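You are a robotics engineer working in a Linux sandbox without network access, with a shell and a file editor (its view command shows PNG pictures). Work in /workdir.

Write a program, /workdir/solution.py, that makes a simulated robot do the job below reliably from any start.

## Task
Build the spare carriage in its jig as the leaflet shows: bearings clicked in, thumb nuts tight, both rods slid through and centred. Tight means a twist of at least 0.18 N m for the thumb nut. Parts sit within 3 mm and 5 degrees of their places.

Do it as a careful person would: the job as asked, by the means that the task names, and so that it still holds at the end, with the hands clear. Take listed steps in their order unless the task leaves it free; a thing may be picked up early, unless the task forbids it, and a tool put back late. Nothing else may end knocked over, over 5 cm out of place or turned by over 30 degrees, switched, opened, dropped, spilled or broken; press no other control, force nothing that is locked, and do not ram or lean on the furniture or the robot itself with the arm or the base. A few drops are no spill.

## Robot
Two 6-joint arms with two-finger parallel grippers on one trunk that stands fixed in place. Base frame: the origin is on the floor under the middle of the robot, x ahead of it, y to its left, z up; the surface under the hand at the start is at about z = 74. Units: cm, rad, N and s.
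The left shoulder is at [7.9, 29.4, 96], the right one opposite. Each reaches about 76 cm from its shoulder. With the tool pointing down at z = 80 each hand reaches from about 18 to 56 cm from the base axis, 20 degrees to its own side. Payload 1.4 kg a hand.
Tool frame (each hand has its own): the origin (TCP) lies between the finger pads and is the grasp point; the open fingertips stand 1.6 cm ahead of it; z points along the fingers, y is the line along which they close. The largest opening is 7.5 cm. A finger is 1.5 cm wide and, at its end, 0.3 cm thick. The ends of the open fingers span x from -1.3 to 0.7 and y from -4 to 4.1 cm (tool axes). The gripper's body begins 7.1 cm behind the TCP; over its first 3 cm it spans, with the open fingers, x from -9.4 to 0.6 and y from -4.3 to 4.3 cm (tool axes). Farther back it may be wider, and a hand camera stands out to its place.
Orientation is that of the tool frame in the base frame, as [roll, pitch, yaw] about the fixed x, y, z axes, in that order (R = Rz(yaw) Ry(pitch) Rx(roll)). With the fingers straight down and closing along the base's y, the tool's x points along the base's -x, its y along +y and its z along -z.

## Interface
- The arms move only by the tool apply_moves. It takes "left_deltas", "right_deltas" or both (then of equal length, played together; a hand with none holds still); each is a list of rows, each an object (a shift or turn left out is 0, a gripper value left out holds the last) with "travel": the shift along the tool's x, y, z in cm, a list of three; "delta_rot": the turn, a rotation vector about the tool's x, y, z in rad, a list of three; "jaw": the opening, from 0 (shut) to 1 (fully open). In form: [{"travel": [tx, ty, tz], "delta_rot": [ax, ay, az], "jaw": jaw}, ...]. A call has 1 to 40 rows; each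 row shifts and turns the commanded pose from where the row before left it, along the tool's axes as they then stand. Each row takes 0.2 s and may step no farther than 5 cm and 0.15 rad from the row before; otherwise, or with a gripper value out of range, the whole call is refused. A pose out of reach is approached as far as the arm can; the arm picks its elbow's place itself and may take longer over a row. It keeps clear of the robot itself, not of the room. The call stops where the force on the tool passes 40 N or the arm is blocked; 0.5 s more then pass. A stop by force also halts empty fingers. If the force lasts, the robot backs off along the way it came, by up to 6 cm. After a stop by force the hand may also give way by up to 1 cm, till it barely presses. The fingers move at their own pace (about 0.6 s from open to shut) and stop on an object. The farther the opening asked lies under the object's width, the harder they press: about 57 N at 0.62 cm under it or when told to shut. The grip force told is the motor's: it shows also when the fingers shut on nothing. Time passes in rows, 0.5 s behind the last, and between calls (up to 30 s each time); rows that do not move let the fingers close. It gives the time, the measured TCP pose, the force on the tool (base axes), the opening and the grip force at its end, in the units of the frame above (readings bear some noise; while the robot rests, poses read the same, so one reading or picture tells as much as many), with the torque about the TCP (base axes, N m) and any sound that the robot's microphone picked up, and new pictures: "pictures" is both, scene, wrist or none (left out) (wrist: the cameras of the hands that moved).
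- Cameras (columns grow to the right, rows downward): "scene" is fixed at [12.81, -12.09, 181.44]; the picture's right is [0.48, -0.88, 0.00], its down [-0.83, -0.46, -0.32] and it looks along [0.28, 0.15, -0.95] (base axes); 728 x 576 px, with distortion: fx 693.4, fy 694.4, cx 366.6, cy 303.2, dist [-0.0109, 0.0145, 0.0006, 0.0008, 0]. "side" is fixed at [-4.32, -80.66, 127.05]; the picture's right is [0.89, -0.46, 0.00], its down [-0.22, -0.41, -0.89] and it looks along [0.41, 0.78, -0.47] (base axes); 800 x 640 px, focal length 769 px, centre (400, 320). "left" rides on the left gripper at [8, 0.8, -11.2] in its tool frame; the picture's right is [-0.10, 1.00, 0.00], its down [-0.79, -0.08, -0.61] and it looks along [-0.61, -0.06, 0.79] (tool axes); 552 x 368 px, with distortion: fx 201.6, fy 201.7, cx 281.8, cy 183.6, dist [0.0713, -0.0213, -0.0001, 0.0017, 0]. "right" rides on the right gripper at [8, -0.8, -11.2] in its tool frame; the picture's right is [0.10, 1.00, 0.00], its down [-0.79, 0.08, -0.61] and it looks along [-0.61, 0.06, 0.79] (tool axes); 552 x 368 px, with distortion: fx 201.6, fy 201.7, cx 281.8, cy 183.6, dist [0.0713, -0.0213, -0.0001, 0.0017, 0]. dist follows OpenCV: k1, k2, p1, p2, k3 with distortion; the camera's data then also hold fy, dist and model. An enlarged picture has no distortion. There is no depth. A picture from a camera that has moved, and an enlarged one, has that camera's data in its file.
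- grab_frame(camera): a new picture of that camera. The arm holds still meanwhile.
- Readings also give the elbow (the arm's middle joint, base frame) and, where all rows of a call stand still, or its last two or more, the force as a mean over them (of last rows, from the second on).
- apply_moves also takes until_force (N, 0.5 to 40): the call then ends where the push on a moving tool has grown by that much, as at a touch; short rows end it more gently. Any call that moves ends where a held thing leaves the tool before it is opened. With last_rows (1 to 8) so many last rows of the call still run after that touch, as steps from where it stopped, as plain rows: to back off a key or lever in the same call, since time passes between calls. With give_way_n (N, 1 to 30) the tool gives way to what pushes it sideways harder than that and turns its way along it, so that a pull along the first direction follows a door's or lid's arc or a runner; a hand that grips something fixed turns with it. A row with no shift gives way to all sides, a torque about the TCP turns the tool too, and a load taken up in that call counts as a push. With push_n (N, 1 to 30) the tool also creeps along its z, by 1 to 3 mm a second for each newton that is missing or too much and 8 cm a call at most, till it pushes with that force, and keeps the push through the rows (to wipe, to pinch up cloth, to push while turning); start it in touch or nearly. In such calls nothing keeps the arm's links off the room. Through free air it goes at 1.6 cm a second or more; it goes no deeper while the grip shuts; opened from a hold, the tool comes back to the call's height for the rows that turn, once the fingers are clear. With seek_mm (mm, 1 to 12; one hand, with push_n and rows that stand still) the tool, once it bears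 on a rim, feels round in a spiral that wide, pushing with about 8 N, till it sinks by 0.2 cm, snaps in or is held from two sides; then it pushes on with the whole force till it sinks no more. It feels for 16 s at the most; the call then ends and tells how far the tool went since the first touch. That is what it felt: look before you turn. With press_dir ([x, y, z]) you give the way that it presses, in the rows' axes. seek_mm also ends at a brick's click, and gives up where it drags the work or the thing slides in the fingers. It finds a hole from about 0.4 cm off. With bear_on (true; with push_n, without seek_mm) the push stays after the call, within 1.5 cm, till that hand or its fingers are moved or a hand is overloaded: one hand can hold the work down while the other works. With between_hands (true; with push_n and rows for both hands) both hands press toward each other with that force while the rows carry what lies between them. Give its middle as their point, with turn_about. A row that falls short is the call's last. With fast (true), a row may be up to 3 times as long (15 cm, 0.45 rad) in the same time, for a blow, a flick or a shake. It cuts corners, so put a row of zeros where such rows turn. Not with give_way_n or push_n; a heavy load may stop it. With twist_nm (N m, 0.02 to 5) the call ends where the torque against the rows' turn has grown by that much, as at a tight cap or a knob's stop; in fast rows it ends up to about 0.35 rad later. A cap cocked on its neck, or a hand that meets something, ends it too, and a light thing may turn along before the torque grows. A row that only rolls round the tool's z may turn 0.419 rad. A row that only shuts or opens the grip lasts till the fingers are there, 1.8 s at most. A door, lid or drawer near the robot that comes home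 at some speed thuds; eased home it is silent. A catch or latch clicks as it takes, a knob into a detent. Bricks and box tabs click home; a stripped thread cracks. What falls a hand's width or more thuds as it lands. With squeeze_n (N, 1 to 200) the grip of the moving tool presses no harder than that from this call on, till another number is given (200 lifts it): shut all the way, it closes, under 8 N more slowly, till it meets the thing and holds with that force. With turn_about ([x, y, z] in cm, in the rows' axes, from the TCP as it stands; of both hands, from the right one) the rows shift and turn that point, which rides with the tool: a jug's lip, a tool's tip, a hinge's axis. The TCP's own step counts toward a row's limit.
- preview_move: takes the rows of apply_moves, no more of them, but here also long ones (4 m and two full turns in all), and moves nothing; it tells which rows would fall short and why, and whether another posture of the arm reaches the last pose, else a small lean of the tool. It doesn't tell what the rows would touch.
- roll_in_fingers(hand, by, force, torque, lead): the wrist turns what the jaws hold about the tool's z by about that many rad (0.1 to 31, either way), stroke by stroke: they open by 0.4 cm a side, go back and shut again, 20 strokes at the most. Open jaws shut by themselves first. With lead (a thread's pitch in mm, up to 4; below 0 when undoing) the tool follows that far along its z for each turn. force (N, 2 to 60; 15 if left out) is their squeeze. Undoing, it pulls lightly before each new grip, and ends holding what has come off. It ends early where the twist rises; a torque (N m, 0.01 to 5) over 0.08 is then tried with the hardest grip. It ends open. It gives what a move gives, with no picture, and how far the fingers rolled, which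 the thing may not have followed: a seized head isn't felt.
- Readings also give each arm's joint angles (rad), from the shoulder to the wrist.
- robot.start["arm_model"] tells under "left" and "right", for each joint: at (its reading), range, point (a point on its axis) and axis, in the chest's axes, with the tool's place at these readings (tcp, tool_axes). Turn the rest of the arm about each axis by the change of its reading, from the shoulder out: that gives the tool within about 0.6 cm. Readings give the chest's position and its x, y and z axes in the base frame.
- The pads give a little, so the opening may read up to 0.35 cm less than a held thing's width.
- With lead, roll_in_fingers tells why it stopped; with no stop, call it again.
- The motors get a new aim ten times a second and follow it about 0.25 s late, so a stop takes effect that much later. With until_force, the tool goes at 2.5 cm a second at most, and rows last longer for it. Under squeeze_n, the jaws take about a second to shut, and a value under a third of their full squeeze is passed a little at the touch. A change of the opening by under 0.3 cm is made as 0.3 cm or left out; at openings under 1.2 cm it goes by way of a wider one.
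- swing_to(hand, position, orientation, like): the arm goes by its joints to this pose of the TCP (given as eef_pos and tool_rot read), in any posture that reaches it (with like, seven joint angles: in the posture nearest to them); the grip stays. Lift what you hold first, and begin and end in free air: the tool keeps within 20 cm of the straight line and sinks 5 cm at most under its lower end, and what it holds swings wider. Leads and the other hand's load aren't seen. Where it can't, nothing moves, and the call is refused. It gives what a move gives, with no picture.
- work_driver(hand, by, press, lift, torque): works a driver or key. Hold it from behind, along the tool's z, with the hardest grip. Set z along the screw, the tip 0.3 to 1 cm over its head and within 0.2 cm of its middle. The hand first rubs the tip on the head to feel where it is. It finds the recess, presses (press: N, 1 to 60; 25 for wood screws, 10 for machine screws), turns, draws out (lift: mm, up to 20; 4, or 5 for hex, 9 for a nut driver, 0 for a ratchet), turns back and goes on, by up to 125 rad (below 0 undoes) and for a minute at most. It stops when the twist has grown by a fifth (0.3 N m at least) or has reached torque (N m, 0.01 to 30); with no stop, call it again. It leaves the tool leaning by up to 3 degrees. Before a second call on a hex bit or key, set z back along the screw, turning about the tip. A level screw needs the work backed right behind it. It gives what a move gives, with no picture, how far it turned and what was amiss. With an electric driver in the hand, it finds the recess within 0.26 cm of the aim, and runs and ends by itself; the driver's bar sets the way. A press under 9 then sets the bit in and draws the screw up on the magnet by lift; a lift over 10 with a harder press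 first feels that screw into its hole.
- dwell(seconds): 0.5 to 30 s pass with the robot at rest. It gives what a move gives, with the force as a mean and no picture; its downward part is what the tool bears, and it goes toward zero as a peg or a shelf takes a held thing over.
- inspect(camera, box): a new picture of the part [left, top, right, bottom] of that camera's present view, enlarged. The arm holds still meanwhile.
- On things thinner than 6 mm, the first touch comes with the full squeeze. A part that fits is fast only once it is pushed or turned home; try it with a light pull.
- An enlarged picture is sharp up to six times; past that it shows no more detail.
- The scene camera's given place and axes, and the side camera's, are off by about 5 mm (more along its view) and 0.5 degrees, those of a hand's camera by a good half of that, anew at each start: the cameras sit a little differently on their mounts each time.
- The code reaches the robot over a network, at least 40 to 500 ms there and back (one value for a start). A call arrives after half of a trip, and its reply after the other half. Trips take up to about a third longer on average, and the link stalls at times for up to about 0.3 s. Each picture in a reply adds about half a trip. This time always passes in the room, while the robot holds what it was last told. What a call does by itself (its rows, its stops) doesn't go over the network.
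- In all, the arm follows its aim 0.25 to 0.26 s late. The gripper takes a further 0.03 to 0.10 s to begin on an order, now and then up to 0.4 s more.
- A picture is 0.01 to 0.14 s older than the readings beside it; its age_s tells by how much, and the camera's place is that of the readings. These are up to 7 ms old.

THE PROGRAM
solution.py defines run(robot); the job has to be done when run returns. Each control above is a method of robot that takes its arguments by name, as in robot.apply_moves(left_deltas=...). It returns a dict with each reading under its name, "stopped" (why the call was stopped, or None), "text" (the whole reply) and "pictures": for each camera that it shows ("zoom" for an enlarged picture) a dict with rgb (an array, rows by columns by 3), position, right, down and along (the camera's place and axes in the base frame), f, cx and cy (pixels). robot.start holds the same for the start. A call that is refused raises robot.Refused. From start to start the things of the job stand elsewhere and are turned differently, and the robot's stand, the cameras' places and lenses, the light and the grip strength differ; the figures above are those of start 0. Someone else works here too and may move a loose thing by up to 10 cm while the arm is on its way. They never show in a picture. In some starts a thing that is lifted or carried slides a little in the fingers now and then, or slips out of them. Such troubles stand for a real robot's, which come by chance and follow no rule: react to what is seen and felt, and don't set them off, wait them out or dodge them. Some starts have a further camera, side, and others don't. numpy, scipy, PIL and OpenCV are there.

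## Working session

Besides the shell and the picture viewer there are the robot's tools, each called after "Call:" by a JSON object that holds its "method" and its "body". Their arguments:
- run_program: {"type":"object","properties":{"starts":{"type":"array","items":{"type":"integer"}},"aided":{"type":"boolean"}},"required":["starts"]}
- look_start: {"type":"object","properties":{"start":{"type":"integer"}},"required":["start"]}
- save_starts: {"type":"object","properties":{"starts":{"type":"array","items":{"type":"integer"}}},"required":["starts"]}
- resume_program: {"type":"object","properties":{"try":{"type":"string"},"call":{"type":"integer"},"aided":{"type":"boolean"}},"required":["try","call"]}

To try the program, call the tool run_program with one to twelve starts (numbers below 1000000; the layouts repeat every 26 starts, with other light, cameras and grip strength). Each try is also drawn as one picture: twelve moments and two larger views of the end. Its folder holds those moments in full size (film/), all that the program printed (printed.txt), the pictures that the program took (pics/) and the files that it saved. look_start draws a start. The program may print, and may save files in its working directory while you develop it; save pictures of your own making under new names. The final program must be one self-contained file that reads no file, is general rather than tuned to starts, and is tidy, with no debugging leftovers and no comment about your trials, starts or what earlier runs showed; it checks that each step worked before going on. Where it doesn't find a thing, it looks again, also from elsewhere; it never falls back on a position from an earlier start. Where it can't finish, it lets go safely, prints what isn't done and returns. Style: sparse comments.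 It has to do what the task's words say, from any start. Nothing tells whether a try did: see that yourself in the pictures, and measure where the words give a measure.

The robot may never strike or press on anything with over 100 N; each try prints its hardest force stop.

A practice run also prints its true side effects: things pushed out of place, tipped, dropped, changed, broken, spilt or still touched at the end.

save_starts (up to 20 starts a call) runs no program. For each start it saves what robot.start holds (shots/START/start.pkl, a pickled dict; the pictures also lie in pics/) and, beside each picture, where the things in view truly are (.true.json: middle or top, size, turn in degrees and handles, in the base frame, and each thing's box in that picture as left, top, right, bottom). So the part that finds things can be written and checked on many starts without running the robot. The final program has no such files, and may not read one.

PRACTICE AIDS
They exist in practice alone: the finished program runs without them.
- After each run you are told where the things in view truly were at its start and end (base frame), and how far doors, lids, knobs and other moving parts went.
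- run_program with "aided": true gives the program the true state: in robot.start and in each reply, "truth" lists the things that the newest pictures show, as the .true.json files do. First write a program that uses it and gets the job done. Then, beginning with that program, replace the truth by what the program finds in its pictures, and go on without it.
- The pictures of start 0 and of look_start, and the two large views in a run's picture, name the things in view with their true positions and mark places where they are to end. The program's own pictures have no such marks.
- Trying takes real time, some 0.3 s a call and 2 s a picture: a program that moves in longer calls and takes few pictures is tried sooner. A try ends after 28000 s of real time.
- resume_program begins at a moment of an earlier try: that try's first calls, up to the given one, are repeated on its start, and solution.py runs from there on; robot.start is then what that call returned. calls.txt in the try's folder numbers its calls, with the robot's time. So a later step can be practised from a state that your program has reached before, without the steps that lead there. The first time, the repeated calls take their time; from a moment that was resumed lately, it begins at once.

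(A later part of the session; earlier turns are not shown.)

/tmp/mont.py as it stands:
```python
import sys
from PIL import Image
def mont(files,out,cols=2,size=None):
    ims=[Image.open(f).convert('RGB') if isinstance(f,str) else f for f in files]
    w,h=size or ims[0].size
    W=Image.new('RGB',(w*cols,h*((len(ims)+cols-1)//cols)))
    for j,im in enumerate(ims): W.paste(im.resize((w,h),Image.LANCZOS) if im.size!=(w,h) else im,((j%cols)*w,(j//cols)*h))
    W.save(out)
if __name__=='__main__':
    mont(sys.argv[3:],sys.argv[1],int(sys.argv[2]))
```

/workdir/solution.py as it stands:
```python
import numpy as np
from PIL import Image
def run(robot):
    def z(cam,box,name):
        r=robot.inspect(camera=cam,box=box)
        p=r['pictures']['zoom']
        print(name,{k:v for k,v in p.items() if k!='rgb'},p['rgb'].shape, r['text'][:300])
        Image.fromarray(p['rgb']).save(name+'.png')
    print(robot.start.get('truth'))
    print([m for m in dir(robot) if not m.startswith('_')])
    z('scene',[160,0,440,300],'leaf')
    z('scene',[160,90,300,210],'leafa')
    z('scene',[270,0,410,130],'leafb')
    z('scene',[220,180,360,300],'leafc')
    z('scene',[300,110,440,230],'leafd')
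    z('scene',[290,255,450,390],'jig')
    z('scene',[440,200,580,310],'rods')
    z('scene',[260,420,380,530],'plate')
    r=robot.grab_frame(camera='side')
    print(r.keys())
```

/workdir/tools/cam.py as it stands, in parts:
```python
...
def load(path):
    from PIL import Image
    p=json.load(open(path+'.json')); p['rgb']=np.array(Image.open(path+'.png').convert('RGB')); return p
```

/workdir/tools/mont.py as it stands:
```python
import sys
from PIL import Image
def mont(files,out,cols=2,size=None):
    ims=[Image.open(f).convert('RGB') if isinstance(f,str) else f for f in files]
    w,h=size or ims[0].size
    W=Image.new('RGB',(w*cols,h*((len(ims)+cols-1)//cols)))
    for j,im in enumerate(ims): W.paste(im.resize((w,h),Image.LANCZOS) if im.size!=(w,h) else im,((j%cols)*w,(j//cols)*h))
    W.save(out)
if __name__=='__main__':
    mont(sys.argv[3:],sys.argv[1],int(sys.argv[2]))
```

```bash
mkdir -p /workdir/src /workdir/exp; cd /workdir; cat > src/a_geom.py <<'E'
import math

import cv2
import numpy as np
from scipy import ndimage, optimize
from scipy.spatial.transform import Rotation

# ---------------------------------------------------------------- geometry

RAD = math.pi / 180
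UP = np.array([0.0, 0.0, 1.0])
TABLE = 74.0


def vec(*a):
    return np.array(a, float)


def norm(v):
    return float(np.linalg.norm(v))


def unit(v):
    return np.asarray(v, float) / max(norm(v), 1e-12)


def rot(v):
    return cv2.Rodrigues(np.asarray(v, float).reshape(3, 1))[0]


def rotvec(R):
    return Rotation.from_matrix(R).as_rotvec()


def wrap(a, period=2 * math.pi):
    return (a + period / 2) % period - period / 2


def level(angle):
    return vec(math.cos(angle), math.sin(angle), 0)


class Pose:
    def __init__(self, R=None, p=None):
        self.R = np.eye(3) if R is None else np.array(R, float)
        self.p = np.zeros(3) if p is None else np.array(p, float)

    def __matmul__(self, other):
        return Pose(self.R @ other.R, self.R @ other.p + self.p)

    def __call__(self, points):
        return np.asarray(points, float) @ self.R.T + self.p

    def inv(self):
        return Pose(self.R.T, -self.R.T @ self.p)

    def moved(self, shift):
        return Pose(self.R, self.p + shift)

    def turned(self, v, about=None):
        about = self.p if about is None else about
        Q = rot(v)
        return Pose(Q @ self.R, about + Q @ (self.p - about))

    def toward(self, other, t):
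        return Pose(self.R @ rot(t * rotvec(self.R.T @ other.R)), self.p + t * (other.p - self.p))

    def gap(self, other):
        return norm(other.p - self.p), norm(rotvec(self.R.T @ other.R))


def tool_axes(yaw, tilt, roll=0.0):
    """Fingers down, leaning toward the heading `yaw` by `tilt`, the camera on the other side."""
    down = np.diag([-1.0, 1.0, -1.0])
    return rot([0, 0, yaw]) @ rot([0, -tilt, 0]) @ down @ rot([0, 0, roll])


# ---------------------------------------------------------------- arm kinematics

SHOULDER, UPPER, FORE, WRIST, ELBOW_SET = 2.0, 26.4, 25.225, 7.4, 0.24
FLANGE = vec(4.4, 0, 16.63)
LIMITS = np.array([[-2.583, 3.019], [-1.535, 2.059], [0.035, 3.054],
                   [-1.535, 1.535], [0.035, 3.106], [-2.059, 2.059]])
MIRROR = np.diag([1.0, -1.0, 1.0])


class Kinematics:
    """Closed-form model of one arm; the left is the mirror image of the right."""

    def __init__(self, side, base):
        self.M = MIRROR if side == "left" else np.eye(3)
        self.base = np.array(base, float)

    def chain(self, q):
        out, side = level(q[0]), level(q[0] + math.pi / 2)
        along = lambda a: math.sin(a) * out + math.cos(a) * UP
        a3 = q[1] + q[2] + q[3]
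        shoulder = SHOULDER * out
        elbow = shoulder + UPPER * along(q[1])
        wrist = elbow + FORE * along(q[1] + q[2] - ELBOW_SET)
        centre = wrist + WRIST * along(a3)
        z = math.sin(q[4]) * along(a3) + math.cos(q[4]) * side
        w = along(a3 + math.pi / 2)
        x = math.cos(q[5]) * w + math.sin(q[5]) * np.cross(z, w)
        R = np.stack([x, np.cross(z, x), z], 1)
        points = np.array([0 * out, shoulder, elbow, wrist, centre, centre]) @ self.M + self.base
        axes = np.array([UP, side, side, side, w, z]) @ self.M * np.linalg.det(self.M)
        return Pose(self.M @ R @ self.M, self.M @ (centre + R @ FLANGE) + self.base), points, axes

    def forward(self, q):
        return self.chain(q)[0]

    def jacobian(self, q):
        pose, points, axes = self.chain(q)
        return np.vstack([np.cross(axes, pose.p - points).T, axes.T])

    def inverse(self, pose):
        """Joint angles, and the reach to spare in cm (below zero: out of reach)."""
        R = self.M @ pose.R @ self.M
        centre = self.M @ (pose.p - self.base) - R @ FLANGE
        q0 = math.atan2(centre[1], centre[0])
        out, side = level(q0), level(q0 + math.pi / 2)
        x, z = R[:, 0], R[:, 2]
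        a3 = math.atan2(z @ out, z[2]) % (2 * math.pi)
        r = centre @ out - WRIST * math.sin(a3) - SHOULDER
        h = centre[2] - WRIST * math.cos(a3)
        d = math.hypot(r, h)
        bend = math.acos(max(-1, min(1, (d * d - UPPER ** 2 - FORE ** 2) / (2 * UPPER * FORE))))
        q1 = math.atan2(r, h) - math.atan2(FORE * math.sin(bend), UPPER + FORE * math.cos(bend))
        q2 = bend + ELBOW_SET
        w = math.cos(a3) * out - math.sin(a3) * UP
        q = vec(q0, q1, q2, a3 - q1 - q2, math.acos(max(-1, min(1, z @ side))),
                math.atan2(-R[:, 1] @ w, x @ w))
        return q, UPPER + FORE - d

    def spare(self, pose):
        """Room to the nearest limit: cm of reach, or tenths of a radian of a joint."""
        q, reach = self.inverse(pose)
        return min(reach, 10 * float(np.min(np.minimum(q - LIMITS[:, 0], LIMITS[:, 1] - q))))
E
cat > /tmp/t.py <<'E'
exec(open('src/a_geom.py').read())
import pickle,os
np.set_printoptions(precision=3,suppress=True,linewidth=200)
for j in (0,1,2):
    s=pickle.load(open(f'shots/{j}/start.pkl','rb'))
    for side,y in (('left',30),('right',-30)):
        K=Kinematics(side,[6,y,96]); m=s['arm_model'][side]
        q=np.delete(m['at'],2); P,pts,ax=K.chain(q)
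        print(P.p-[0,0,96]-m['tcp'], np.abs(P.R-np.array(m['tool_axes']).T).max(), np.abs(P.R-np.array(m['tool_axes'])).max(), K.inverse(P)[0]-q, np.abs(ax-np.delete(m['axis'],2,0)).max(1))
K=Kinematics('right',[6,-30,96])
print('max reach of grasp point (tool -0.3,0,0.8) at z=75 / 78.5 / 80, margin 1 cm')
for z in (75,79):
  for yaw in (0,30,60,90,110):
    row=[]
    for t in (-30,-15,0,15,25,35,40,45,50):
        R=tool_axes(yaw*RAD,t*RAD); best=0
        for r in np.arange(30,80,.25):
            if K.spare(Pose(R,vec(6+r,-30,z)-R@vec(-.3,0,.8)))>1: best=r
        row.append(best)
    print(z,yaw,row)
E
python3 /tmp/t.py | sed 's/np.float64//g'
```

```text
[0.003 0.005 0.001] 9.709052038282123e-05 0.021797090520382822 [ 0.  0. -0.  0.  0.  0.] [0. 0. 0. 0. 0. 0.]
[-0.    -0.    -0.005] 0.00012383961231989676 0.03538427982632477 [ 0.  0. -0.  0.  0.  0.] [0. 0. 0. 0. 0. 0.]
[ 0.001  0.007 -0.005] 8.742608285016232e-05 0.04496837107031006 [ 0.  0.  0. -0.  0.  0.] [0. 0. 0. 0. 0. 0.]
[0.002 0.002 0.001] 0.00011963044895602591 0.022619630448956027 [ 0. -0.  0.  0.  0.  0.] [0. 0. 0. 0. 0. 0.]
[-0.002 -0.005 -0.007] 0.00015600726642761575 0.06665600726642762 [ 0. -0.  0. -0.  0.  0.] [0. 0. 0. 0. 0. 0.]
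[ 0.005 -0.002 -0.006] 9.744892792962374e-05 0.014080538993404161 [ 0. -0.  0.  0.  0. -0.] [0. 0. 0. 0. 0. 0.]
max reach of grasp point (tool -0.3,0,0.8) at z=75 / 78.5 / 80, margin 1 cm
75 0 [(33.75), (42.0), (48.25), (54.75), (59.25), (63.25), (65.25), (67.25), (68.75)]
75 30 [(36.0), (43.25), (48.75), (54.5), (58.25), (61.75), (63.5), (65.25), (66.75)]
75 60 [(42.0), (46.5), (50.25), (53.5), (55.5), (57.5), (58.25), (59.25), (60.0)]
75 90 [(50.0), (51.5), (52.25), (52.25), (52.0), (51.25), (50.75), (50.25), (49.5)]
75 110 [(56.0), (55.25), (53.5), (51.5), 0, 0, 0, 0, 0]
79 0 [(32.0), (41.0), (47.75), (54.25), (58.75), (63.0), (65.0), (67.0), (68.75)]
79 30 [(34.25), (42.25), (48.25), (54.0), (57.75), (61.5), (63.25), (65.0), (66.5)]
79 60 [(40.75), (46.25), (49.75), (53.0), (55.25), (57.0), (58.0), (59.0), (59.75)]
79 90 [(50.0), (51.0), (51.75), (51.75), (51.5), (51.0), (50.5), (50.0), (49.0)]
79 110 [(55.75), (54.75), (53.25), (51.0), 0, 0, 0, 0, 0]
```

```bash
cd /workdir; cat > exp/h0.py <<'E'
import pickle,time
np.set_printoptions(precision=3,suppress=True,linewidth=200)
def pose_of(r,side):
    return Pose(Rotation.from_euler('xyz',r[side+'_tool_rot']).as_matrix(),r[side+'_eef_pos'])
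def rows_between(a,b,step=2.0,turn=0.1,jaw=None):
    d,an=a.gap(b); n=max(1,math.ceil(max(d/step,an/turn))); rows=[]; prev=a
    for i in range(1,n+1):
        c=a.toward(b,i/n); D=prev.inv()@c
        rows.append({'travel':D.p.tolist(),'delta_rot':rotvec(D.R).tolist()}); prev=c
        if jaw is not None: rows[-1]['jaw']=jaw
    return rows
def show(tag,r,side,ref):
    p=pose_of(r,side)
    print(tag,'t',r['time'],'dp',p.p-ref.p,'drot',rotvec(p.R@ref.R.T)/RAD,'F',r[side+'_ft_force'],'M',r[side+'_moment'],'w',r[side+'_grip_width'],r[side+'_grasp_force'],r['stopped'])
E
cat > exp/e1.py <<'E'
def run(robot):
    side='right'
    r=robot.start; cmd=pose_of(r,side)
    def mv(rows,**k): return robot.apply_moves(**{side+'_deltas':rows},**k)
    for i in range(3):
        r=mv([{'travel':[0,0,0]}]); show('still',r,side,cmd)
    print(r['text'])
    T=Pose(tool_axes(0,25*RAD),[48.2,-15,86])
    r=mv(rows_between(cmd,T)); cmd=T; show('go',r,side,cmd)
    for i in range(3):
        r=mv([{'travel':[0,0,0]}]); show('still',r,side,cmd)
    for ax in range(3):
        for s in [1]*6+[-1]*10+[1]*4:
            d=np.zeros(3); d[ax]=0.1*s
            N=cmd.moved(d); r=mv(rows_between(cmd,N)); cmd=N; show(f'ax{ax} cmd {(cmd.p-T.p)[ax]:.1f}',r,side,T)
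    print(r['text'])
    log=[]
    def pics(tag,boxes):
        for b in boxes:
            z=robot.inspect(camera=side,box=b) if b else robot.grab_frame(camera=side)
            log.append((tag,b,{k:v for k,v in r.items() if k!='pictures'},list(z['pictures'].values())[0]))
    pics('a',[None,[144,30,420,214],[236,153,328,214]])
    for k,(yaw,t,p) in enumerate([(0,0,[48.2,-15,84]),(0,40,[50.2,-15,83]),(60,20,[48.2,-15,84]),(-40,20,[48.2,-15,84]),(90,0,[48.2,-15,84]),(0,-10,[46,-15,88])]):
        N=Pose(tool_axes(yaw*RAD,t*RAD),p); r=mv(rows_between(cmd,N)); cmd=N; show('pose',r,side,cmd)
        pics(f'p{k}',[None,[144,70,420,254]])
        if k==1:
            for cam in ('side','scene'):
                z=robot.grab_frame(camera=cam)
            r=mv([{'jaw':0}]); show('shut',r,side,cmd);  pics('shut',[None,[190,120,374,242]])
            r=mv([{'jaw':0.3}]); show('.3',r,side,cmd);  pics('0.3',[[190,120,374,242]])
            r=mv([{'jaw':1}])
    pickle.dump(log,open('log.pkl','wb'))
E
cat src/a_geom.py exp/h0.py exp/e1.py > solution.py
```

```text
(no output)
```

Call:
{"method": "run_program", "body": {"starts": [2]}}

```text
start 2: the program ran to its end; ended at 84 s after 96 calls; force stops 0; side effects: none; picture: runs/005_start2/film.png
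truly, at the start (base frame, cm): belt idler middle [48.4, -0.5, 74.7], turned 151.0 degrees; belt idler middle [42.0, 11.4, 75.5], turned -88.0 degrees; belt idler middle [36.9, -10.3, 74.7], turned -161.0 degrees; belt idler middle [39.1, -1.4, 74.7], turned -166.0 degrees; spacer middle [73.5, 3.1, 75.0], turned 63.0 degrees; spacer middle [33.3, -10.3, 75.0], turned -7.0 degrees; guide rod middle [41.8, -39.0, 76.0], turned -94.0 degrees; guide rod middle [46.1, -39.3, 76.0], turned -94.0 degrees; cover plate middle [33.3, 6.5, 75.6], turned -92.0 degrees; linear bearing middle [33.6, -6.0, 74.7], turned -89.0 degrees; linear bearing middle [33.3, 15.8, 74.7], turned 68.0 degrees; linear bearing middle [60.1, 1.8, 74.7], turned -55.0 degrees; linear bearing middle [37.5, -22.4, 74.7], turned 73.0 degrees; thumb nut middle [61.0, 15.0, 74.6], turned 5.0 degrees; thumb nut middle [46.3, 12.6, 75.4], turned 126.0 degrees; carriage base middle [48.2, -15.0, 77.8], turned -90.0 degrees
truly, at the end (base frame, cm): belt idler middle [48.4, -0.5, 74.7], turned 151.0 degrees; belt idler middle [42.0, 11.4, 75.5], turned -88.0 degrees; belt idler middle [36.9, -10.3, 74.7], turned -161.0 degrees; belt idler middle [39.1, -1.4, 74.7], turned -166.0 degrees; spacer middle [73.5, 3.1, 75.0], turned 63.0 degrees; spacer middle [33.3, -10.3, 75.0], turned -7.0 degrees; guide rod middle [41.8, -39.0, 76.0], turned -94.0 degrees; guide rod middle [46.1, -39.3, 76.0], turned -94.0 degrees; cover plate middle [33.3, 6.5, 75.6], turned -92.0 degrees; linear bearing middle [33.6, -6.0, 74.7], turned -89.0 degrees; linear bearing middle [33.3, 15.8, 74.7], turned 68.0 degrees; linear bearing middle [60.1, 1.8, 74.7], turned -55.0 degrees; linear bearing middle [37.5, -22.4, 74.7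], turned 73.0 degrees; thumb nut middle [61.0, 15.0, 74.6], turned 5.0 degrees; thumb nut middle [46.3, 12.6, 75.4], turned 126.0 degrees; carriage base middle [48.2, -15.0, 77.8], turned -90.0 degrees
2, 0.2, 1.1] M [0.03, 0.08, 0.0] w 7.5 0.0 None
ax2 cmd -0.3 t 53.3 dp [-0.27  0.01  0.17] drot [0.185 0.478 0.579] F [1.6, 0.8, 1.1] M [0.0, 0.08, 0.03] w 7.5 0.0 None
ax2 cmd -0.4 t 54.1 dp [-0.2   0.01  0.17] drot [0.185 0.421 0.579] F [-0.6, 0.3, 0.9] M [0.01, 0.07, 0.05] w 7.5 0.0 None
ax2 cmd -0.3 t 55.0 dp [-0.21  0.06  0.17] drot [0.185 0.421 0.579] F [0.6, -0.4, 0.7] M [0.04, 0.1, 0.05] w 7.5 0.1 None
ax2 cmd -0.2 t 55.8 dp [-0.21  0.06  0.16] drot [0.185 0.421 0.579] F [-0.2, -0.5, 1.5] M [-0.02, 0.07, 0.04] w 7.5 0.1 None
ax2 cmd -0.1 t 56.6 dp [-0.22  0.06  0.16] drot [0.185 0.421 0.579] F [-0.3, 0.1, 1.3] M [0.02, 0.13, 0.05] w 7.5 0.2 None
ax2 cmd 0.0 t 57.4 dp [-0.2   0.02  0.16] drot [0.185 0.421 0.579] F [-1.3, -0.9, 0.6] M [0.01, 0.05, 0.05] w 7.5 0.1 None
time: 57.4
left_eef_pos: [29.98, 38.96, 96.61]
left_tool_rot: [3.133, -0.033, -3.129]
left_ft_force: [0.0, -0.1, 0.2]
left_moment: [-0.01, -0.01, 0.01]
left_grip_width: 7.5
left_grasp_force: 0.1
left_joint angles: [-0.297, 0.126, 0.0, 1.752, 1.293, 1.59, -0.284]
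left_elbow: [11.1, 31.61, 122.2]
right_eef_pos: [48.0, -14.98, 86.16]
right_tool_rot: [3.138, 0.429, -3.133]
right_ft_force: [-1.3, -0.9, 0.6]
right_moment: [0.01, 0.05, 0.05]
right_grip_width: 7.5
right_grasp_force: 0.1
right_joint angles: [0.365, 0.527, 0.0, 1.644, 0.564, 1.714, 0.326]
right_elbow: [20.3, -24.51, 118.8]
right joints allow a turn about the tool's z of: [1.745, -2.443]
chest position: [0.02, -0.0, 96.0]
chest axes: [[1.0, 0.0, 0.0], [0.0, 1.0, 0.0], [0.0, 0.0, 1.0]]
pose t 59.6 dp [0.45 0.17 0.54] drot [-0.269 -2.176 -0.325] F [-12.8, -4.1, -0.8] M [-0.06, -0.12, -0.08] w 7.5 0.1 None
pose t 62.0 dp [-2.26 -0.66 -1.76] drot [-1.061  6.994 -0.45 ] F [2.1, 3.1, 2.1] M [-0.08, 0.15, -0.22] w 7.5 0.2 None
shut t 63.9 dp [-0.36 -0.11 -0.9 ] drot [-0.067  1.669 -0.321] F [4.2, 1.8, -1.5] M [0.04, 0.14, -0.04] w 0.0 45.5 None
.3 t 65.6 dp [-0.37 -0.19 -0.95] drot [-0.063  1.784 -0.55 ] F [0.7, 0.0, 0.6] M [0.01, -0.03, 0.0] w 2.21 0.0 None
pose t 69.8 dp [0.23 0.22 0.6 ] drot [-0.02  -1.832 -1.601] F [-9.5, -1.9, 0.4] M [-0.03, -0.07, -0.13] w 7.47 0.1 None
pose t 74.4 dp [ 0.07 -0.14  0.57] drot [ 0.88  -1.013  1.776] F [-8.4, -5.2, -0.1] M [0.09, -0.09, 0.08] w 7.47 0.1 None
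pose t 80.0 dp [ 0.23 -0.61  0.72] drot [-0.145 -1.693 -2.072] F [-9.5, -5.6, -0.7] M [-0.03, -0.12, -0.09] w 7.47 0.1 None
pose t 83.6 dp [ 0.76  0.17 -0.6 ] drot [ 1.382 -4.34  24.313] F [-6.1, -1.5, 0.7] M [-0.02, -0.11, 0.13] w 7.47 0.0 None
```

```bash
cd /workdir; d=$(ls -d runs/* | tail -1); cut -c1-170 $d/printed.txt; ls $d/pics | grep png | tr '\n' ' '
```

```text
still t 0.8 dp [ 0.01 -0.02  0.  ] drot [0. 0. 0.] F [-0.1, -0.4, 0.3] M [-0.01, 0.01, 0.01] w 7.5 0.0 None
still t 1.6 dp [ 0.01 -0.02  0.  ] drot [0. 0. 0.] F [0.1, -0.5, 0.5] M [0.0, 0.0, -0.02] w 7.5 0.1 None
still t 2.5 dp [ 0.01 -0.02  0.  ] drot [0. 0. 0.] F [1.3, -0.7, 0.3] M [0.02, 0.0, -0.02] w 7.5 0.1 None
time: 2.5
left_eef_pos: [29.98, 38.96, 96.61]
left_tool_rot: [3.133, -0.033, -3.129]
left_ft_force: [-0.7, -0.9, 0.0]
left_mean force: [0.12, -0.1, -0.15]
left_moment: [-0.02, 0.05, 0.03]
left_grip_width: 7.5
left_grasp_force: 0.1
left_joint angles: [-0.297, 0.126, 0.0, 1.752, 1.293, 1.59, -0.284]
left_elbow: [11.1, 31.61, 122.2]
right_eef_pos: [33.36, -25.98, 100.06]
right_tool_rot: [3.131, 0.007, -3.135]
right_ft_force: [1.3, -0.7, 0.3]
right_mean force: [-0.14, 0.04, 0.23]
right_moment: [0.02, 0.0, -0.02]
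right_grip_width: 7.5
right_grasp_force: 0.1
right_joint angles: [0.122, 0.178, 0.0, 1.548, 1.407, 1.56, 0.115]
right_elbow: [12.6, -29.19, 121.99]
right joints allow a turn about the tool's z of: [1.92, -2.269]
chest position: [0.02, -0.0, 96.0]
chest axes: [[1.0, 0.0, 0.0], [0.0, 1.0, 0.0], [0.0, 0.0, 1.0]]
go t 5.5 dp [-0.73 -0.43  0.5 ] drot [0.071 1.395 1.045] F [-2.5, -1.7, 0.9] M [0.0, 0.13, 0.04] w 7.5 0.0 None
still t 6.3 dp [-0.37 -0.37  0.6 ] drot [0.184 0.479 0.808] F [-2.7, -2.3, 2.6] M [-0.02, 0.13, 0.14] w 7.5 0.1 None
still t 7.1 dp [-0.37 -0.36  0.59] drot [0.184 0.479 0.808] F [-2.7, -2.4, 1.4] M [-0.01, 0.1, 0.11] w 7.5 0.0 None
still t 7.9 dp [-0.37 -0.35  0.59] drot [0.184 0.479 0.808] F [-2.7, -2.4, 0.8] M [-0.03, 0.12, 0.11] w 7.5 0.1 None
ax0 cmd 0.1 t 8.8 dp [-0.37 -0.34  0.58] drot [0.184 0.479 0.808] F [-5.1, -3.1, 0.6] M [0.02, 0.15, 0.1] w 7.5 0.1 None
ax0 cmd 0.2 t 9.6 dp [-0.4  -0.34  0.47] drot [0.182 0.708 0.865] F [-5.0, -3.4, 0.6] M [0.02, 0.08, 0.07] w 7.5 0.0 None
ax0 cmd 0.3 t 10.4 dp [-0.39 -0.34  0.45] drot [0.078 0.707 0.817] F [-6.0, -2.8, 0.7] M [0.01, 0.13, 0.09] w 7.5 0.0 None
ax0 cmd 0.4 t 11.2 dp [-0.38 -0.36  0.37] drot [0.077 0.822 0.817] F [-6.5, -4.3, -0.4] M [0.0, 0.09, 0.1] w 7.5 0.0 None
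ax0 cmd 0.5 t 12.1 dp [-0.26 -0.31  0.33] drot [0.077 0.822 0.817] F [-7.3, -3.6, -1.1] M [0.02, 0.06, 0.09] w 7.5 0.1 None
ax0 cmd 0.6 t 12.9 dp [-0.22 -0.31  0.29] drot [0.077 0.822 0.817] F [-7.4, -3.7, -0.3] M [0.01, 0.08, 0.11] w 7.5 0.0 None
ax0 cmd 0.5 t 13.7 dp [-0.22 -0.32  0.26] drot [0.077 0.822 0.817] F [-6.0, -2.9, 0.2] M [-0.03, 0.07, 0.06] w 7.5 0.0 None
ax0 cmd 0.4 t 14.6 dp [-0.22 -0.3   0.27] drot [0.078 0.707 0.817] F [-6.0, -2.8, -0.6] M [0.03, 0.08, 0.07] w 7.5 0.0 None
ax0 cmd 0.3 t 15.4 dp [-0.22 -0.29  0.28] drot [0.078 0.707 0.817] F [-3.1, -2.8, 0.7] M [0.0, 0.11, 0.07] w 7.5 0.1 None
ax0 cmd 0.2 t 16.2 dp [-0.22 -0.28  0.28] drot [0.078 0.707 0.817] F [-2.5, -2.2, 0.0] M [-0.02, 0.11, 0.06] w 7.5 0.1 None
ax0 cmd 0.1 t 17.0 dp [-0.22 -0.27  0.28] drot [0.078 0.707 0.817] F [-0.6, -1.0, 0.1] M [-0.01, 0.11, 0.06] w 7.5 0.2 None
ax0 cmd 0.0 t 17.9 dp [-0.22 -0.24  0.28] drot [0.078 0.707 0.817] F [0.7, -0.6, 1.1] M [-0.01, 0.14, 0.11] w 7.5 0.1 None
ax0 cmd -0.1 t 18.7 dp [-0.22 -0.22  0.28] drot [0.078 0.707 0.817] F [0.4, -0.7, 1.3] M [0.03, 0.15, 0.13] w 7.5 0.1 None
ax0 cmd -0.2 t 19.5 dp [-0.2  -0.21  0.29] drot [0.183 0.593 0.865] F [2.8, 0.8, 1.5] M [0.0, 0.11, 0.05] w 7.5 0.2 None
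ax0 cmd -0.3 t 20.3 dp [-0.18 -0.19  0.29] drot [0.184 0.479 0.808] F [4.0, 0.9, 2.1] M [0.0, 0.09, 0.14] w 7.5 0.0 None
ax0 cmd -0.4 t 21.2 dp [-0.26 -0.22  0.23] drot [0.183 0.593 0.865] F [4.5, 0.6, 1.3] M [-0.01, 0.12, 0.12] w 7.5 0.1 None
ax0 cmd -0.3 t 22.0 dp [-0.3  -0.23  0.14] drot [0.078 0.707 0.817] F [3.0, 1.2, 1.8] M [0.03, 0.09, 0.08] w 7.5 0.1 None
ax0 cmd -0.2 t 22.8 dp [-0.3  -0.22  0.14] drot [0.078 0.707 0.817] F [1.4, -0.4, 1.0] M [0.01, 0.08, 0.1] w 7.5 0.0 None
ax0 cmd -0.1 t 23.6 dp [-0.3  -0.21  0.13] drot [0.078 0.707 0.817] F [0.4, -0.6, 0.5] M [0.01, 0.09, 0.09] w 7.5 0.0 None
ax0 cmd 0.0 t 24.4 dp [-0.3  -0.21  0.13] drot [0.078 0.707 0.817] F [0.7, -1.5, 0.2] M [0.02, 0.1, 0.13] w 7.5 0.0 None
ax1 cmd 0.1 t 25.3 dp [-0.3  -0.2   0.13] drot [0.078 0.707 0.817] F [-1.4, -2.7, 0.1] M [0.05, 0.1, 0.1] w 7.5 0.1 None
ax1 cmd 0.2 t 26.1 dp [-0.3  -0.18  0.13] drot [0.078 0.707 0.817] F [-1.8, -1.8, 0.2] M [0.0, 0.03, 0.1] w 7.5 0.1 None
ax1 cmd 0.3 t 27.0 dp [-0.33 -0.09  0.14] drot [0.183 0.708 0.807] F [-2.1, -1.3, 0.4] M [0.05, 0.05, 0.11] w 7.5 0.0 None
ax1 cmd 0.4 t 27.8 dp [-0.33 -0.08  0.14] drot [0.078 0.707 0.76 ] F [-2.2, -2.7, 0.6] M [0.03, 0.09, 0.14] w 7.5 0.0 None
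ax1 cmd 0.5 t 28.6 dp [-0.36  0.06  0.14] drot [0.183 0.593 0.808] F [-2.7, -2.7, 0.1] M [0.02, 0.08, 0.13] w 7.5 0.0 None
ax1 cmd 0.6 t 29.5 dp [-0.37  0.1   0.14] drot [0.183 0.593 0.808] F [-5.1, -3.6, -0.4] M [0.04, 0.08, 0.1] w 7.5 0.1 None
ax1 cmd 0.5 t 30.3 dp [-0.38  0.16  0.15] drot [0.183 0.593 0.808] F [-4.2, -3.0, -0.3] M [0.04, 0.04, 0.09] w 7.5 0.1 None
ax1 cmd 0.4 t 31.1 dp [-0.37  0.16  0.16] drot [0.183 0.593 0.808] F [-3.1, -2.4, -0.5] M [0.01, 0.04, 0.08] w 7.5 0.0 None
ax1 cmd 0.3 t 32.1 dp [-0.36  0.15  0.16] drot [0.183 0.593 0.808] F [-3.4, -1.9, 0.4] M [0.04, 0.07, 0.04] w 7.5 0.1 None
ax1 cmd 0.2 t 32.9 dp [-0.35  0.14  0.16] drot [0.183 0.593 0.808] F [-0.4, -0.8, 0.4] M [0.0, 0.08, 0.07] w 7.5 0.1 None
ax1 cmd 0.1 t 33.7 dp [-0.36  0.09  0.16] drot [0.184 0.593 0.693] F [-1.6, -0.9, 0.1] M [0.01, 0.06, 0.08] w 7.5 0.1 None
ax1 cmd 0.0 t 34.5 dp [-0.34  0.04  0.16] drot [0.184 0.593 0.693] F [-0.2, -0.1, 0.4] M [0.03, 0.06, 0.07] w 7.5 0.0 None
ax1 cmd -0.1 t 35.3 dp [-0.31  0.02  0.17] drot [0.184 0.593 0.693] F [0.0, 0.4, 0.3] M [0.01, 0.05, 0.04] w 7.5 0.0 None
ax1 cmd -0.2 t 36.1 dp [-0.3  -0.01  0.17] drot [0.184 0.593 0.578] F [0.1, 0.4, 0.5] M [0.03, 0.04, 0.04] w 7.5 0.1 None
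ax1 cmd -0.3 t 37.0 dp [-0.28 -0.08  0.15] drot [0.184 0.593 0.578] F [0.0, 0.7, 0.3] M [-0.02, 0.09, 0.0] w 7.5 0.0 None
ax1 cmd -0.4 t 37.8 dp [-0.28 -0.1   0.15] drot [0.133 0.592 0.44 ] F [1.7, 1.0, 1.1] M [0.0, 0.07, -0.03] w 7.5 0.1 None
ax1 cmd -0.3 t 38.6 dp [-0.28 -0.11  0.14] drot [0.133 0.592 0.44 ] F [1.1, -0.4, 0.9] M [0.03, 0.06, 0.03] w 7.5 0.0 None
ax1 cmd -0.2 t 39.4 dp [-0.29 -0.08  0.14] drot [0.132 0.593 0.554] F [-0.1, 0.3, 0.5] M [0.05, 0.07, 0.0] w 7.5 0.1 None
ax1 cmd -0.1 t 40.2 dp [-0.29 -0.07  0.14] drot [0.132 0.593 0.554] F [-0.8, 0.3, 0.0] M [-0.01, 0.05, 0.04] w 7.5 0.1 None
ax1 cmd 0.0 t 41.0 dp [-0.31  0.    0.15] drot [0.132 0.593 0.669] F [-0.8, 0.4, 1.2] M [0.0, 0.1, 0.03] w 7.5 0.1 None
ax2 cmd 0.1 t 41.9 dp [-0.31  0.    0.15] drot [0.132 0.593 0.669] F [-1.7, -1.3, 0.0] M [0.02, 0.07, 0.02] w 7.5 0.1 None
ax2 cmd 0.2 t 42.7 dp [-0.32  0.04  0.16] drot [0.184 0.593 0.693] F [-1.6, -1.2, -0.6] M [0.03, 0.07, 0.04] w 7.5 0.1 None
ax2 cmd 0.3 t 43.5 dp [-0.32  0.04  0.17] drot [0.184 0.478 0.693] F [-1.7, -1.5, -0.1] M [0.07, 0.04, 0.07] w 7.5 0.1 None
ax2 cmd 0.4 t 44.3 dp [-0.3  -0.01  0.18] drot [0.185 0.478 0.579] F [-1.1, -0.4, -0.5] M [0.04, 0.01, 0.04] w 7.5 0.1 None
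ax2 cmd 0.5 t 45.1 dp [-0.31  0.04  0.18] drot [0.184 0.478 0.693] F [-2.2, -1.8, -1.2] M [0.05, 0.01, 0.09] w 7.5 0.0 None
ax2 cmd 0.6 t 45.9 dp [-0.3   0.07  0.16] drot [0.184 0.478 0.693] F [-2.8, -1.2, -1.2] M [0.02, -0.05, 0.0] w 7.5 0.0 None
ax2 cmd 0.5 t 46.8 dp [-0.29  0.01  0.2 ] drot [0.184 0.478 0.693] F [-2.0, -1.8, 0.3] M [0.02, -0.01, 0.04] w 7.5 0.0 None
ax2 cmd 0.4 t 47.6 dp [-0.3   0.06  0.2 ] drot [0.184 0.478 0.693] F [-1.6, -1.3, -0.2] M [0.03, 0.0, 0.06] w 7.5 0.1 None
ax2 cmd 0.3 t 48.4 dp [-0.28  0.01  0.2 ] drot [0.185 0.478 0.579] F [-1.8, -1.8, -0.2] M [0.03, 0.03, 0.08] w 7.5 0.1 None
ax2 cmd 0.2 t 49.3 dp [-0.28  0.01  0.2 ] drot [0.185 0.478 0.579] F [-1.0, -1.3, -0.3] M [0.05, -0.01, 0.03] w 7.5 0.0 None
ax2 cmd 0.1 t 50.1 dp [-0.28  0.03  0.2 ] drot [0.184 0.478 0.693] F [-0.6, 0.2, 0.0] M [0.03, 0.03, 0.04] w 7.5 0.0 None
ax2 cmd 0.0 t 50.9 dp [-0.28  0.03  0.19] drot [0.184 0.478 0.693] F [1.0, 0.0, 0.7] M [-0.02, 0.06, 0.05] w 7.5 0.1 None
ax2 cmd -0.1 t 51.7 dp [-0.28  0.03  0.19] drot [0.184 0.478 0.693] F [0.3, -1.1, 1.3] M [0.01, 0.08, -0.01] w 7.5 0.1 None
ax2 cmd -0.2 t 52.5 dp [-0.26 -0.01  0.18] drot [0.185 0.478 0.579] F [-1.2, 0.2, 1.1] M [0.03, 0.08, 0.0] w 7.5 0.0 None
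ax2 cmd -0.3 t 53.3 dp [-0.27  0.01  0.17] drot [0.185 0.478 0.579] F [1.6, 0.8, 1.1] M [0.0, 0.08, 0.03] w 7.5 0.0 None
ax2 cmd -0.4 t 54.1 dp [-0.2   0.01  0.17] drot [0.185 0.421 0.579] F [-0.6, 0.3, 0.9] M [0.01, 0.07, 0.05] w 7.5 0.0 None
ax2 cmd -0.3 t 55.0 dp [-0.21  0.06  0.17] drot [0.185 0.421 0.579] F [0.6, -0.4, 0.7] M [0.04, 0.1, 0.05] w 7.5 0.1 None
ax2 cmd -0.2 t 55.8 dp [-0.21  0.06  0.16] drot [0.185 0.421 0.579] F [-0.2, -0.5, 1.5] M [-0.02, 0.07, 0.04] w 7.5 0.1 None
ax2 cmd -0.1 t 56.6 dp [-0.22  0.06  0.16] drot [0.185 0.421 0.579] F [-0.3, 0.1, 1.3] M [0.02, 0.13, 0.05] w 7.5 0.2 None
ax2 cmd 0.0 t 57.4 dp [-0.2   0.02  0.16] drot [0.185 0.421 0.579] F [-1.3, -0.9, 0.6] M [0.01, 0.05, 0.05] w 7.5 0.1 None
time: 57.4
left_eef_pos: [29.98, 38.96, 96.61]
left_tool_rot: [3.133, -0.033, -3.129]
left_ft_force: [0.0, -0.1, 0.2]
left_moment: [-0.01, -0.01, 0.01]
left_grip_width: 7.5
left_grasp_force: 0.1
left_joint angles: [-0.297, 0.126, 0.0, 1.752, 1.293, 1.59, -0.284]
left_elbow: [11.1, 31.61, 122.2]
right_eef_pos: [48.0, -14.98, 86.16]
right_tool_rot: [3.138, 0.429, -3.133]
right_ft_force: [-1.3, -0.9, 0.6]
right_moment: [0.01, 0.05, 0.05]
right_grip_width: 7.5
right_grasp_force: 0.1
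right_joint angles: [0.365, 0.527, 0.0, 1.644, 0.564, 1.714, 0.326]
right_elbow: [20.3, -24.51, 118.8]
right joints allow a turn about the tool's z of: [1.745, -2.443]
chest position: [0.02, -0.0, 96.0]
chest axes: [[1.0, 0.0, 0.0], [0.0, 1.0, 0.0], [0.0, 0.0, 1.0]]
pose t 59.6 dp [0.45 0.17 0.54] drot [-0.269 -2.176 -0.325] F [-12.8, -4.1, -0.8] M [-0.06, -0.12, -0.08] w 7.5 0.1 None
pose t 62.0 dp [-2.26 -0.66 -1.76] drot [-1.061  6.994 -0.45 ] F [2.1, 3.1, 2.1] M [-0.08, 0.15, -0.22] w 7.5 0.2 None
shut t 63.9 dp [-0.36 -0.11 -0.9 ] drot [-0.067  1.669 -0.321] F [4.2, 1.8, -1.5] M [0.04, 0.14, -0.04] w 0.0 45.5 None
.3 t 65.6 dp [-0.37 -0.19 -0.95] drot [-0.063  1.784 -0.55 ] F [0.7, 0.0, 0.6] M [0.01, -0.03, 0.0] w 2.21 0.0 None
pose t 69.8 dp [0.23 0.22 0.6 ] drot [-0.02  -1.832 -1.601] F [-9.5, -1.9, 0.4] M [-0.03, -0.07, -0.13] w 7.47 0.1 None
pose t 74.4 dp [ 0.07 -0.14  0.57] drot [ 0.88  -1.013  1.776] F [-8.4, -5.2, -0.1] M [0.09, -0.09, 0.08] w 7.47 0.1 None
pose t 80.0 dp [ 0.23 -0.61  0.72] drot [-0.145 -1.693 -2.072] F [-9.5, -5.6, -0.7] M [-0.03, -0.12, -0.09] w 7.47 0.1 None
pose t 83.6 dp [ 0.76  0.17 -0.6 ] drot [ 1.382 -4.34  24.313] F [-6.1, -1.5, 0.7] M [-0.02, -0.11, 0.13] w 7.47 0.0 None
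000_left.png 000_right.png 000_scene.png 000_side.png 078_right.png 079_zoom.png 080_zoom.png 082_right.png 083_zoom.png 086_right.png 087_zoom.png 088_side.png 089_scene.png 091_right.png 092_zoom.png 094_zoom.png 098_right.png 099_zoom.png 101_right.png 102_zoom.png 105_right.png 106_zoom.png 108_right.png 109_zoom.png 
```

```bash
cd /workdir; d=runs/005_start2/pics; python3 tools/mont.py /tmp/a.png 3 $d/{078_right,079_zoom,080_zoom,082_right,083_zoom,086_right,087_zoom,091_right,092_zoom,094_zoom,099_zoom,106_zoom}.png; python3 tools/mont.py /tmp/b.png 2 $d/{088_side,089_scene}.png; cat $d/079_zoom.json
```

```text
{"position": [36.24, -15.82, 92.84], "right": [-0.1002, 0.9943, -0.0379], "down": [0.4605, 0.0801, 0.8841], "along": [0.882, 0.0711, -0.4659], "f": 414.7, "cx": 276.5, "cy": 307.8, "age_s": 0.035}
```

View /tmp/a.png

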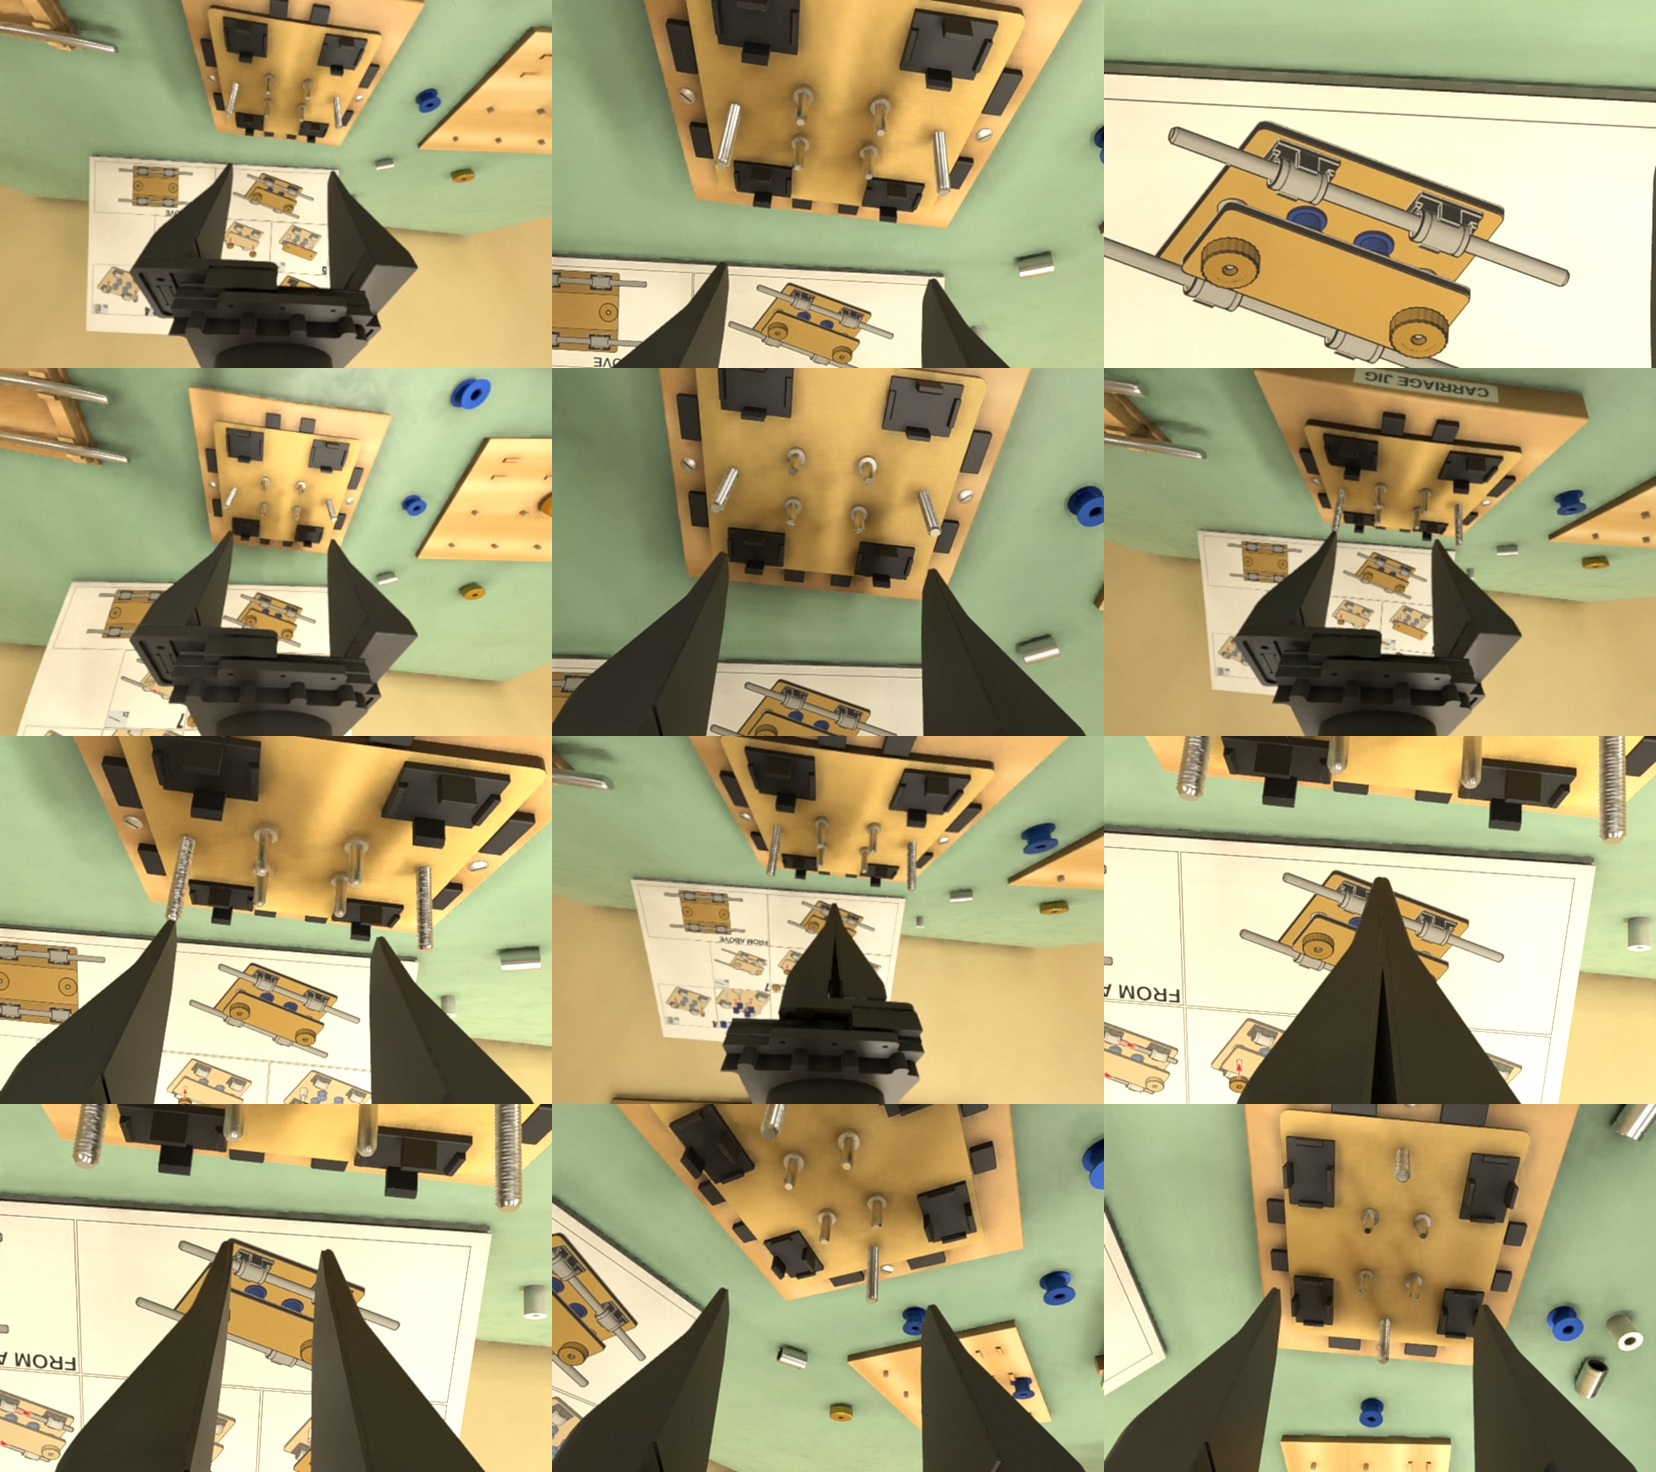

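View /tmp/b.png

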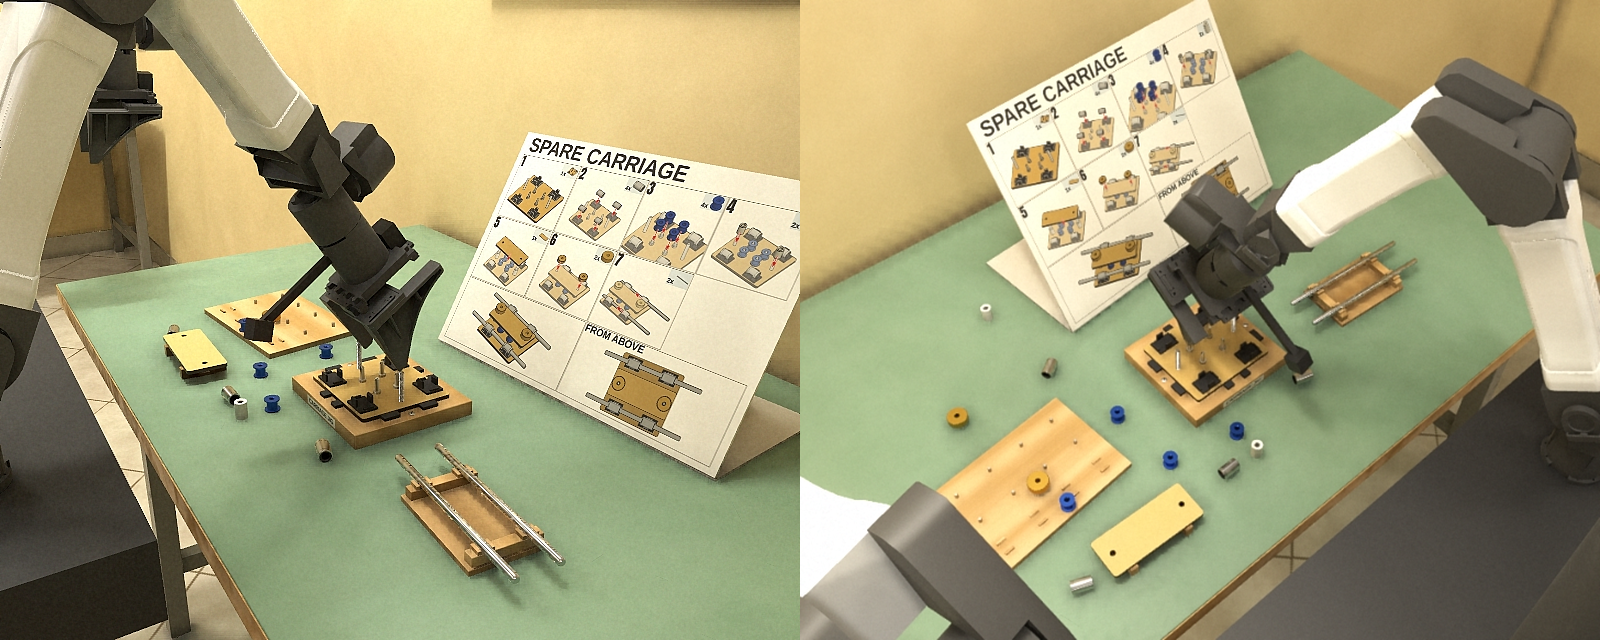

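```bash
cd /workdir; cat >> exp/h0.py <<'E'
def joints(r,side): return np.delete(r[side+'_joint angles'],2)
def slim(r): return {k:v for k,v in r.items() if k not in('pictures',)}
def pic_of(z): return list(z['pictures'].values())[0]
def qrows(K,qs,q0):
    rows=[]; prev=K.forward(q0)
    for q in qs:
        c=K.forward(q); D=prev.inv()@c; prev=c
        rows.append({'travel':D.p.tolist(),'delta_rot':rotvec(D.R).tolist()})
    return rows
E
cat > exp/e2.py <<'E'
def run(robot):
    side='right'; K=Kinematics(side,[6,-30,96])
    r=robot.start; cmd=pose_of(r,side)
    def mv(rows,**k): return robot.apply_moves(**{side+'_deltas':rows},**k)
    log=[]
    T=Pose(tool_axes(20*RAD,25*RAD),[48.2,-15,84])
    r=robot.swing_to(hand=side,position=T.p.tolist(),orientation=Rotation.from_matrix(T.R).as_euler('xyz').tolist())
    log.append(('swing',None,slim(r),None))
    q0=K.inverse(T)[0]; q=q0.copy()
    def shot(): return pic_of(robot.inspect(camera=side,box=[130,0,420,193]))
    sg=vec(1,-1,1,1,1,1)*vec(.6,1,1,1.5,1,1)
    for s in [1]*8+[-1]*16+[1]*12:
        n=q+0.005*s*sg; r=mv(qrows(K,[n,n],q)); q=n
        log.append(('ramp',q.copy(),slim(r),shot()))
    rng=np.random.default_rng(0)
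    for k in range(10):
        g=q0+rng.uniform(-1,1,6)*0.012
        A=vec(.015,.035,.035,.04,.03,.03)
        N=12; hold=1+k%2
        qs=[g+A*(1-i/N)*(-1)**i*vec(1,1,-1,1,1,1) for i in range(N) for _ in range(hold)]+[g]
        r=mv(qrows(K,qs,q)); q=g
        log.append(('dither',q.copy(),slim(r),shot()))
    for k in range(4):
        g=q0+rng.uniform(-1,1,6)*0.012; T=K.forward(g)
        r=robot.swing_to(hand=side,position=T.p.tolist(),orientation=Rotation.from_matrix(T.R).as_euler('xyz').tolist())
        log.append(('swing',g,slim(r),None))
    r=robot.preview_move(right_deltas=[{'travel':[-100,0,0]}]); log.append(('preview',None,slim(r),None))
    pickle.dump(log,open('log.pkl','wb'))
E
cat src/a_geom.py exp/h0.py exp/e2.py > solution.py
```

```text
(no output)
```

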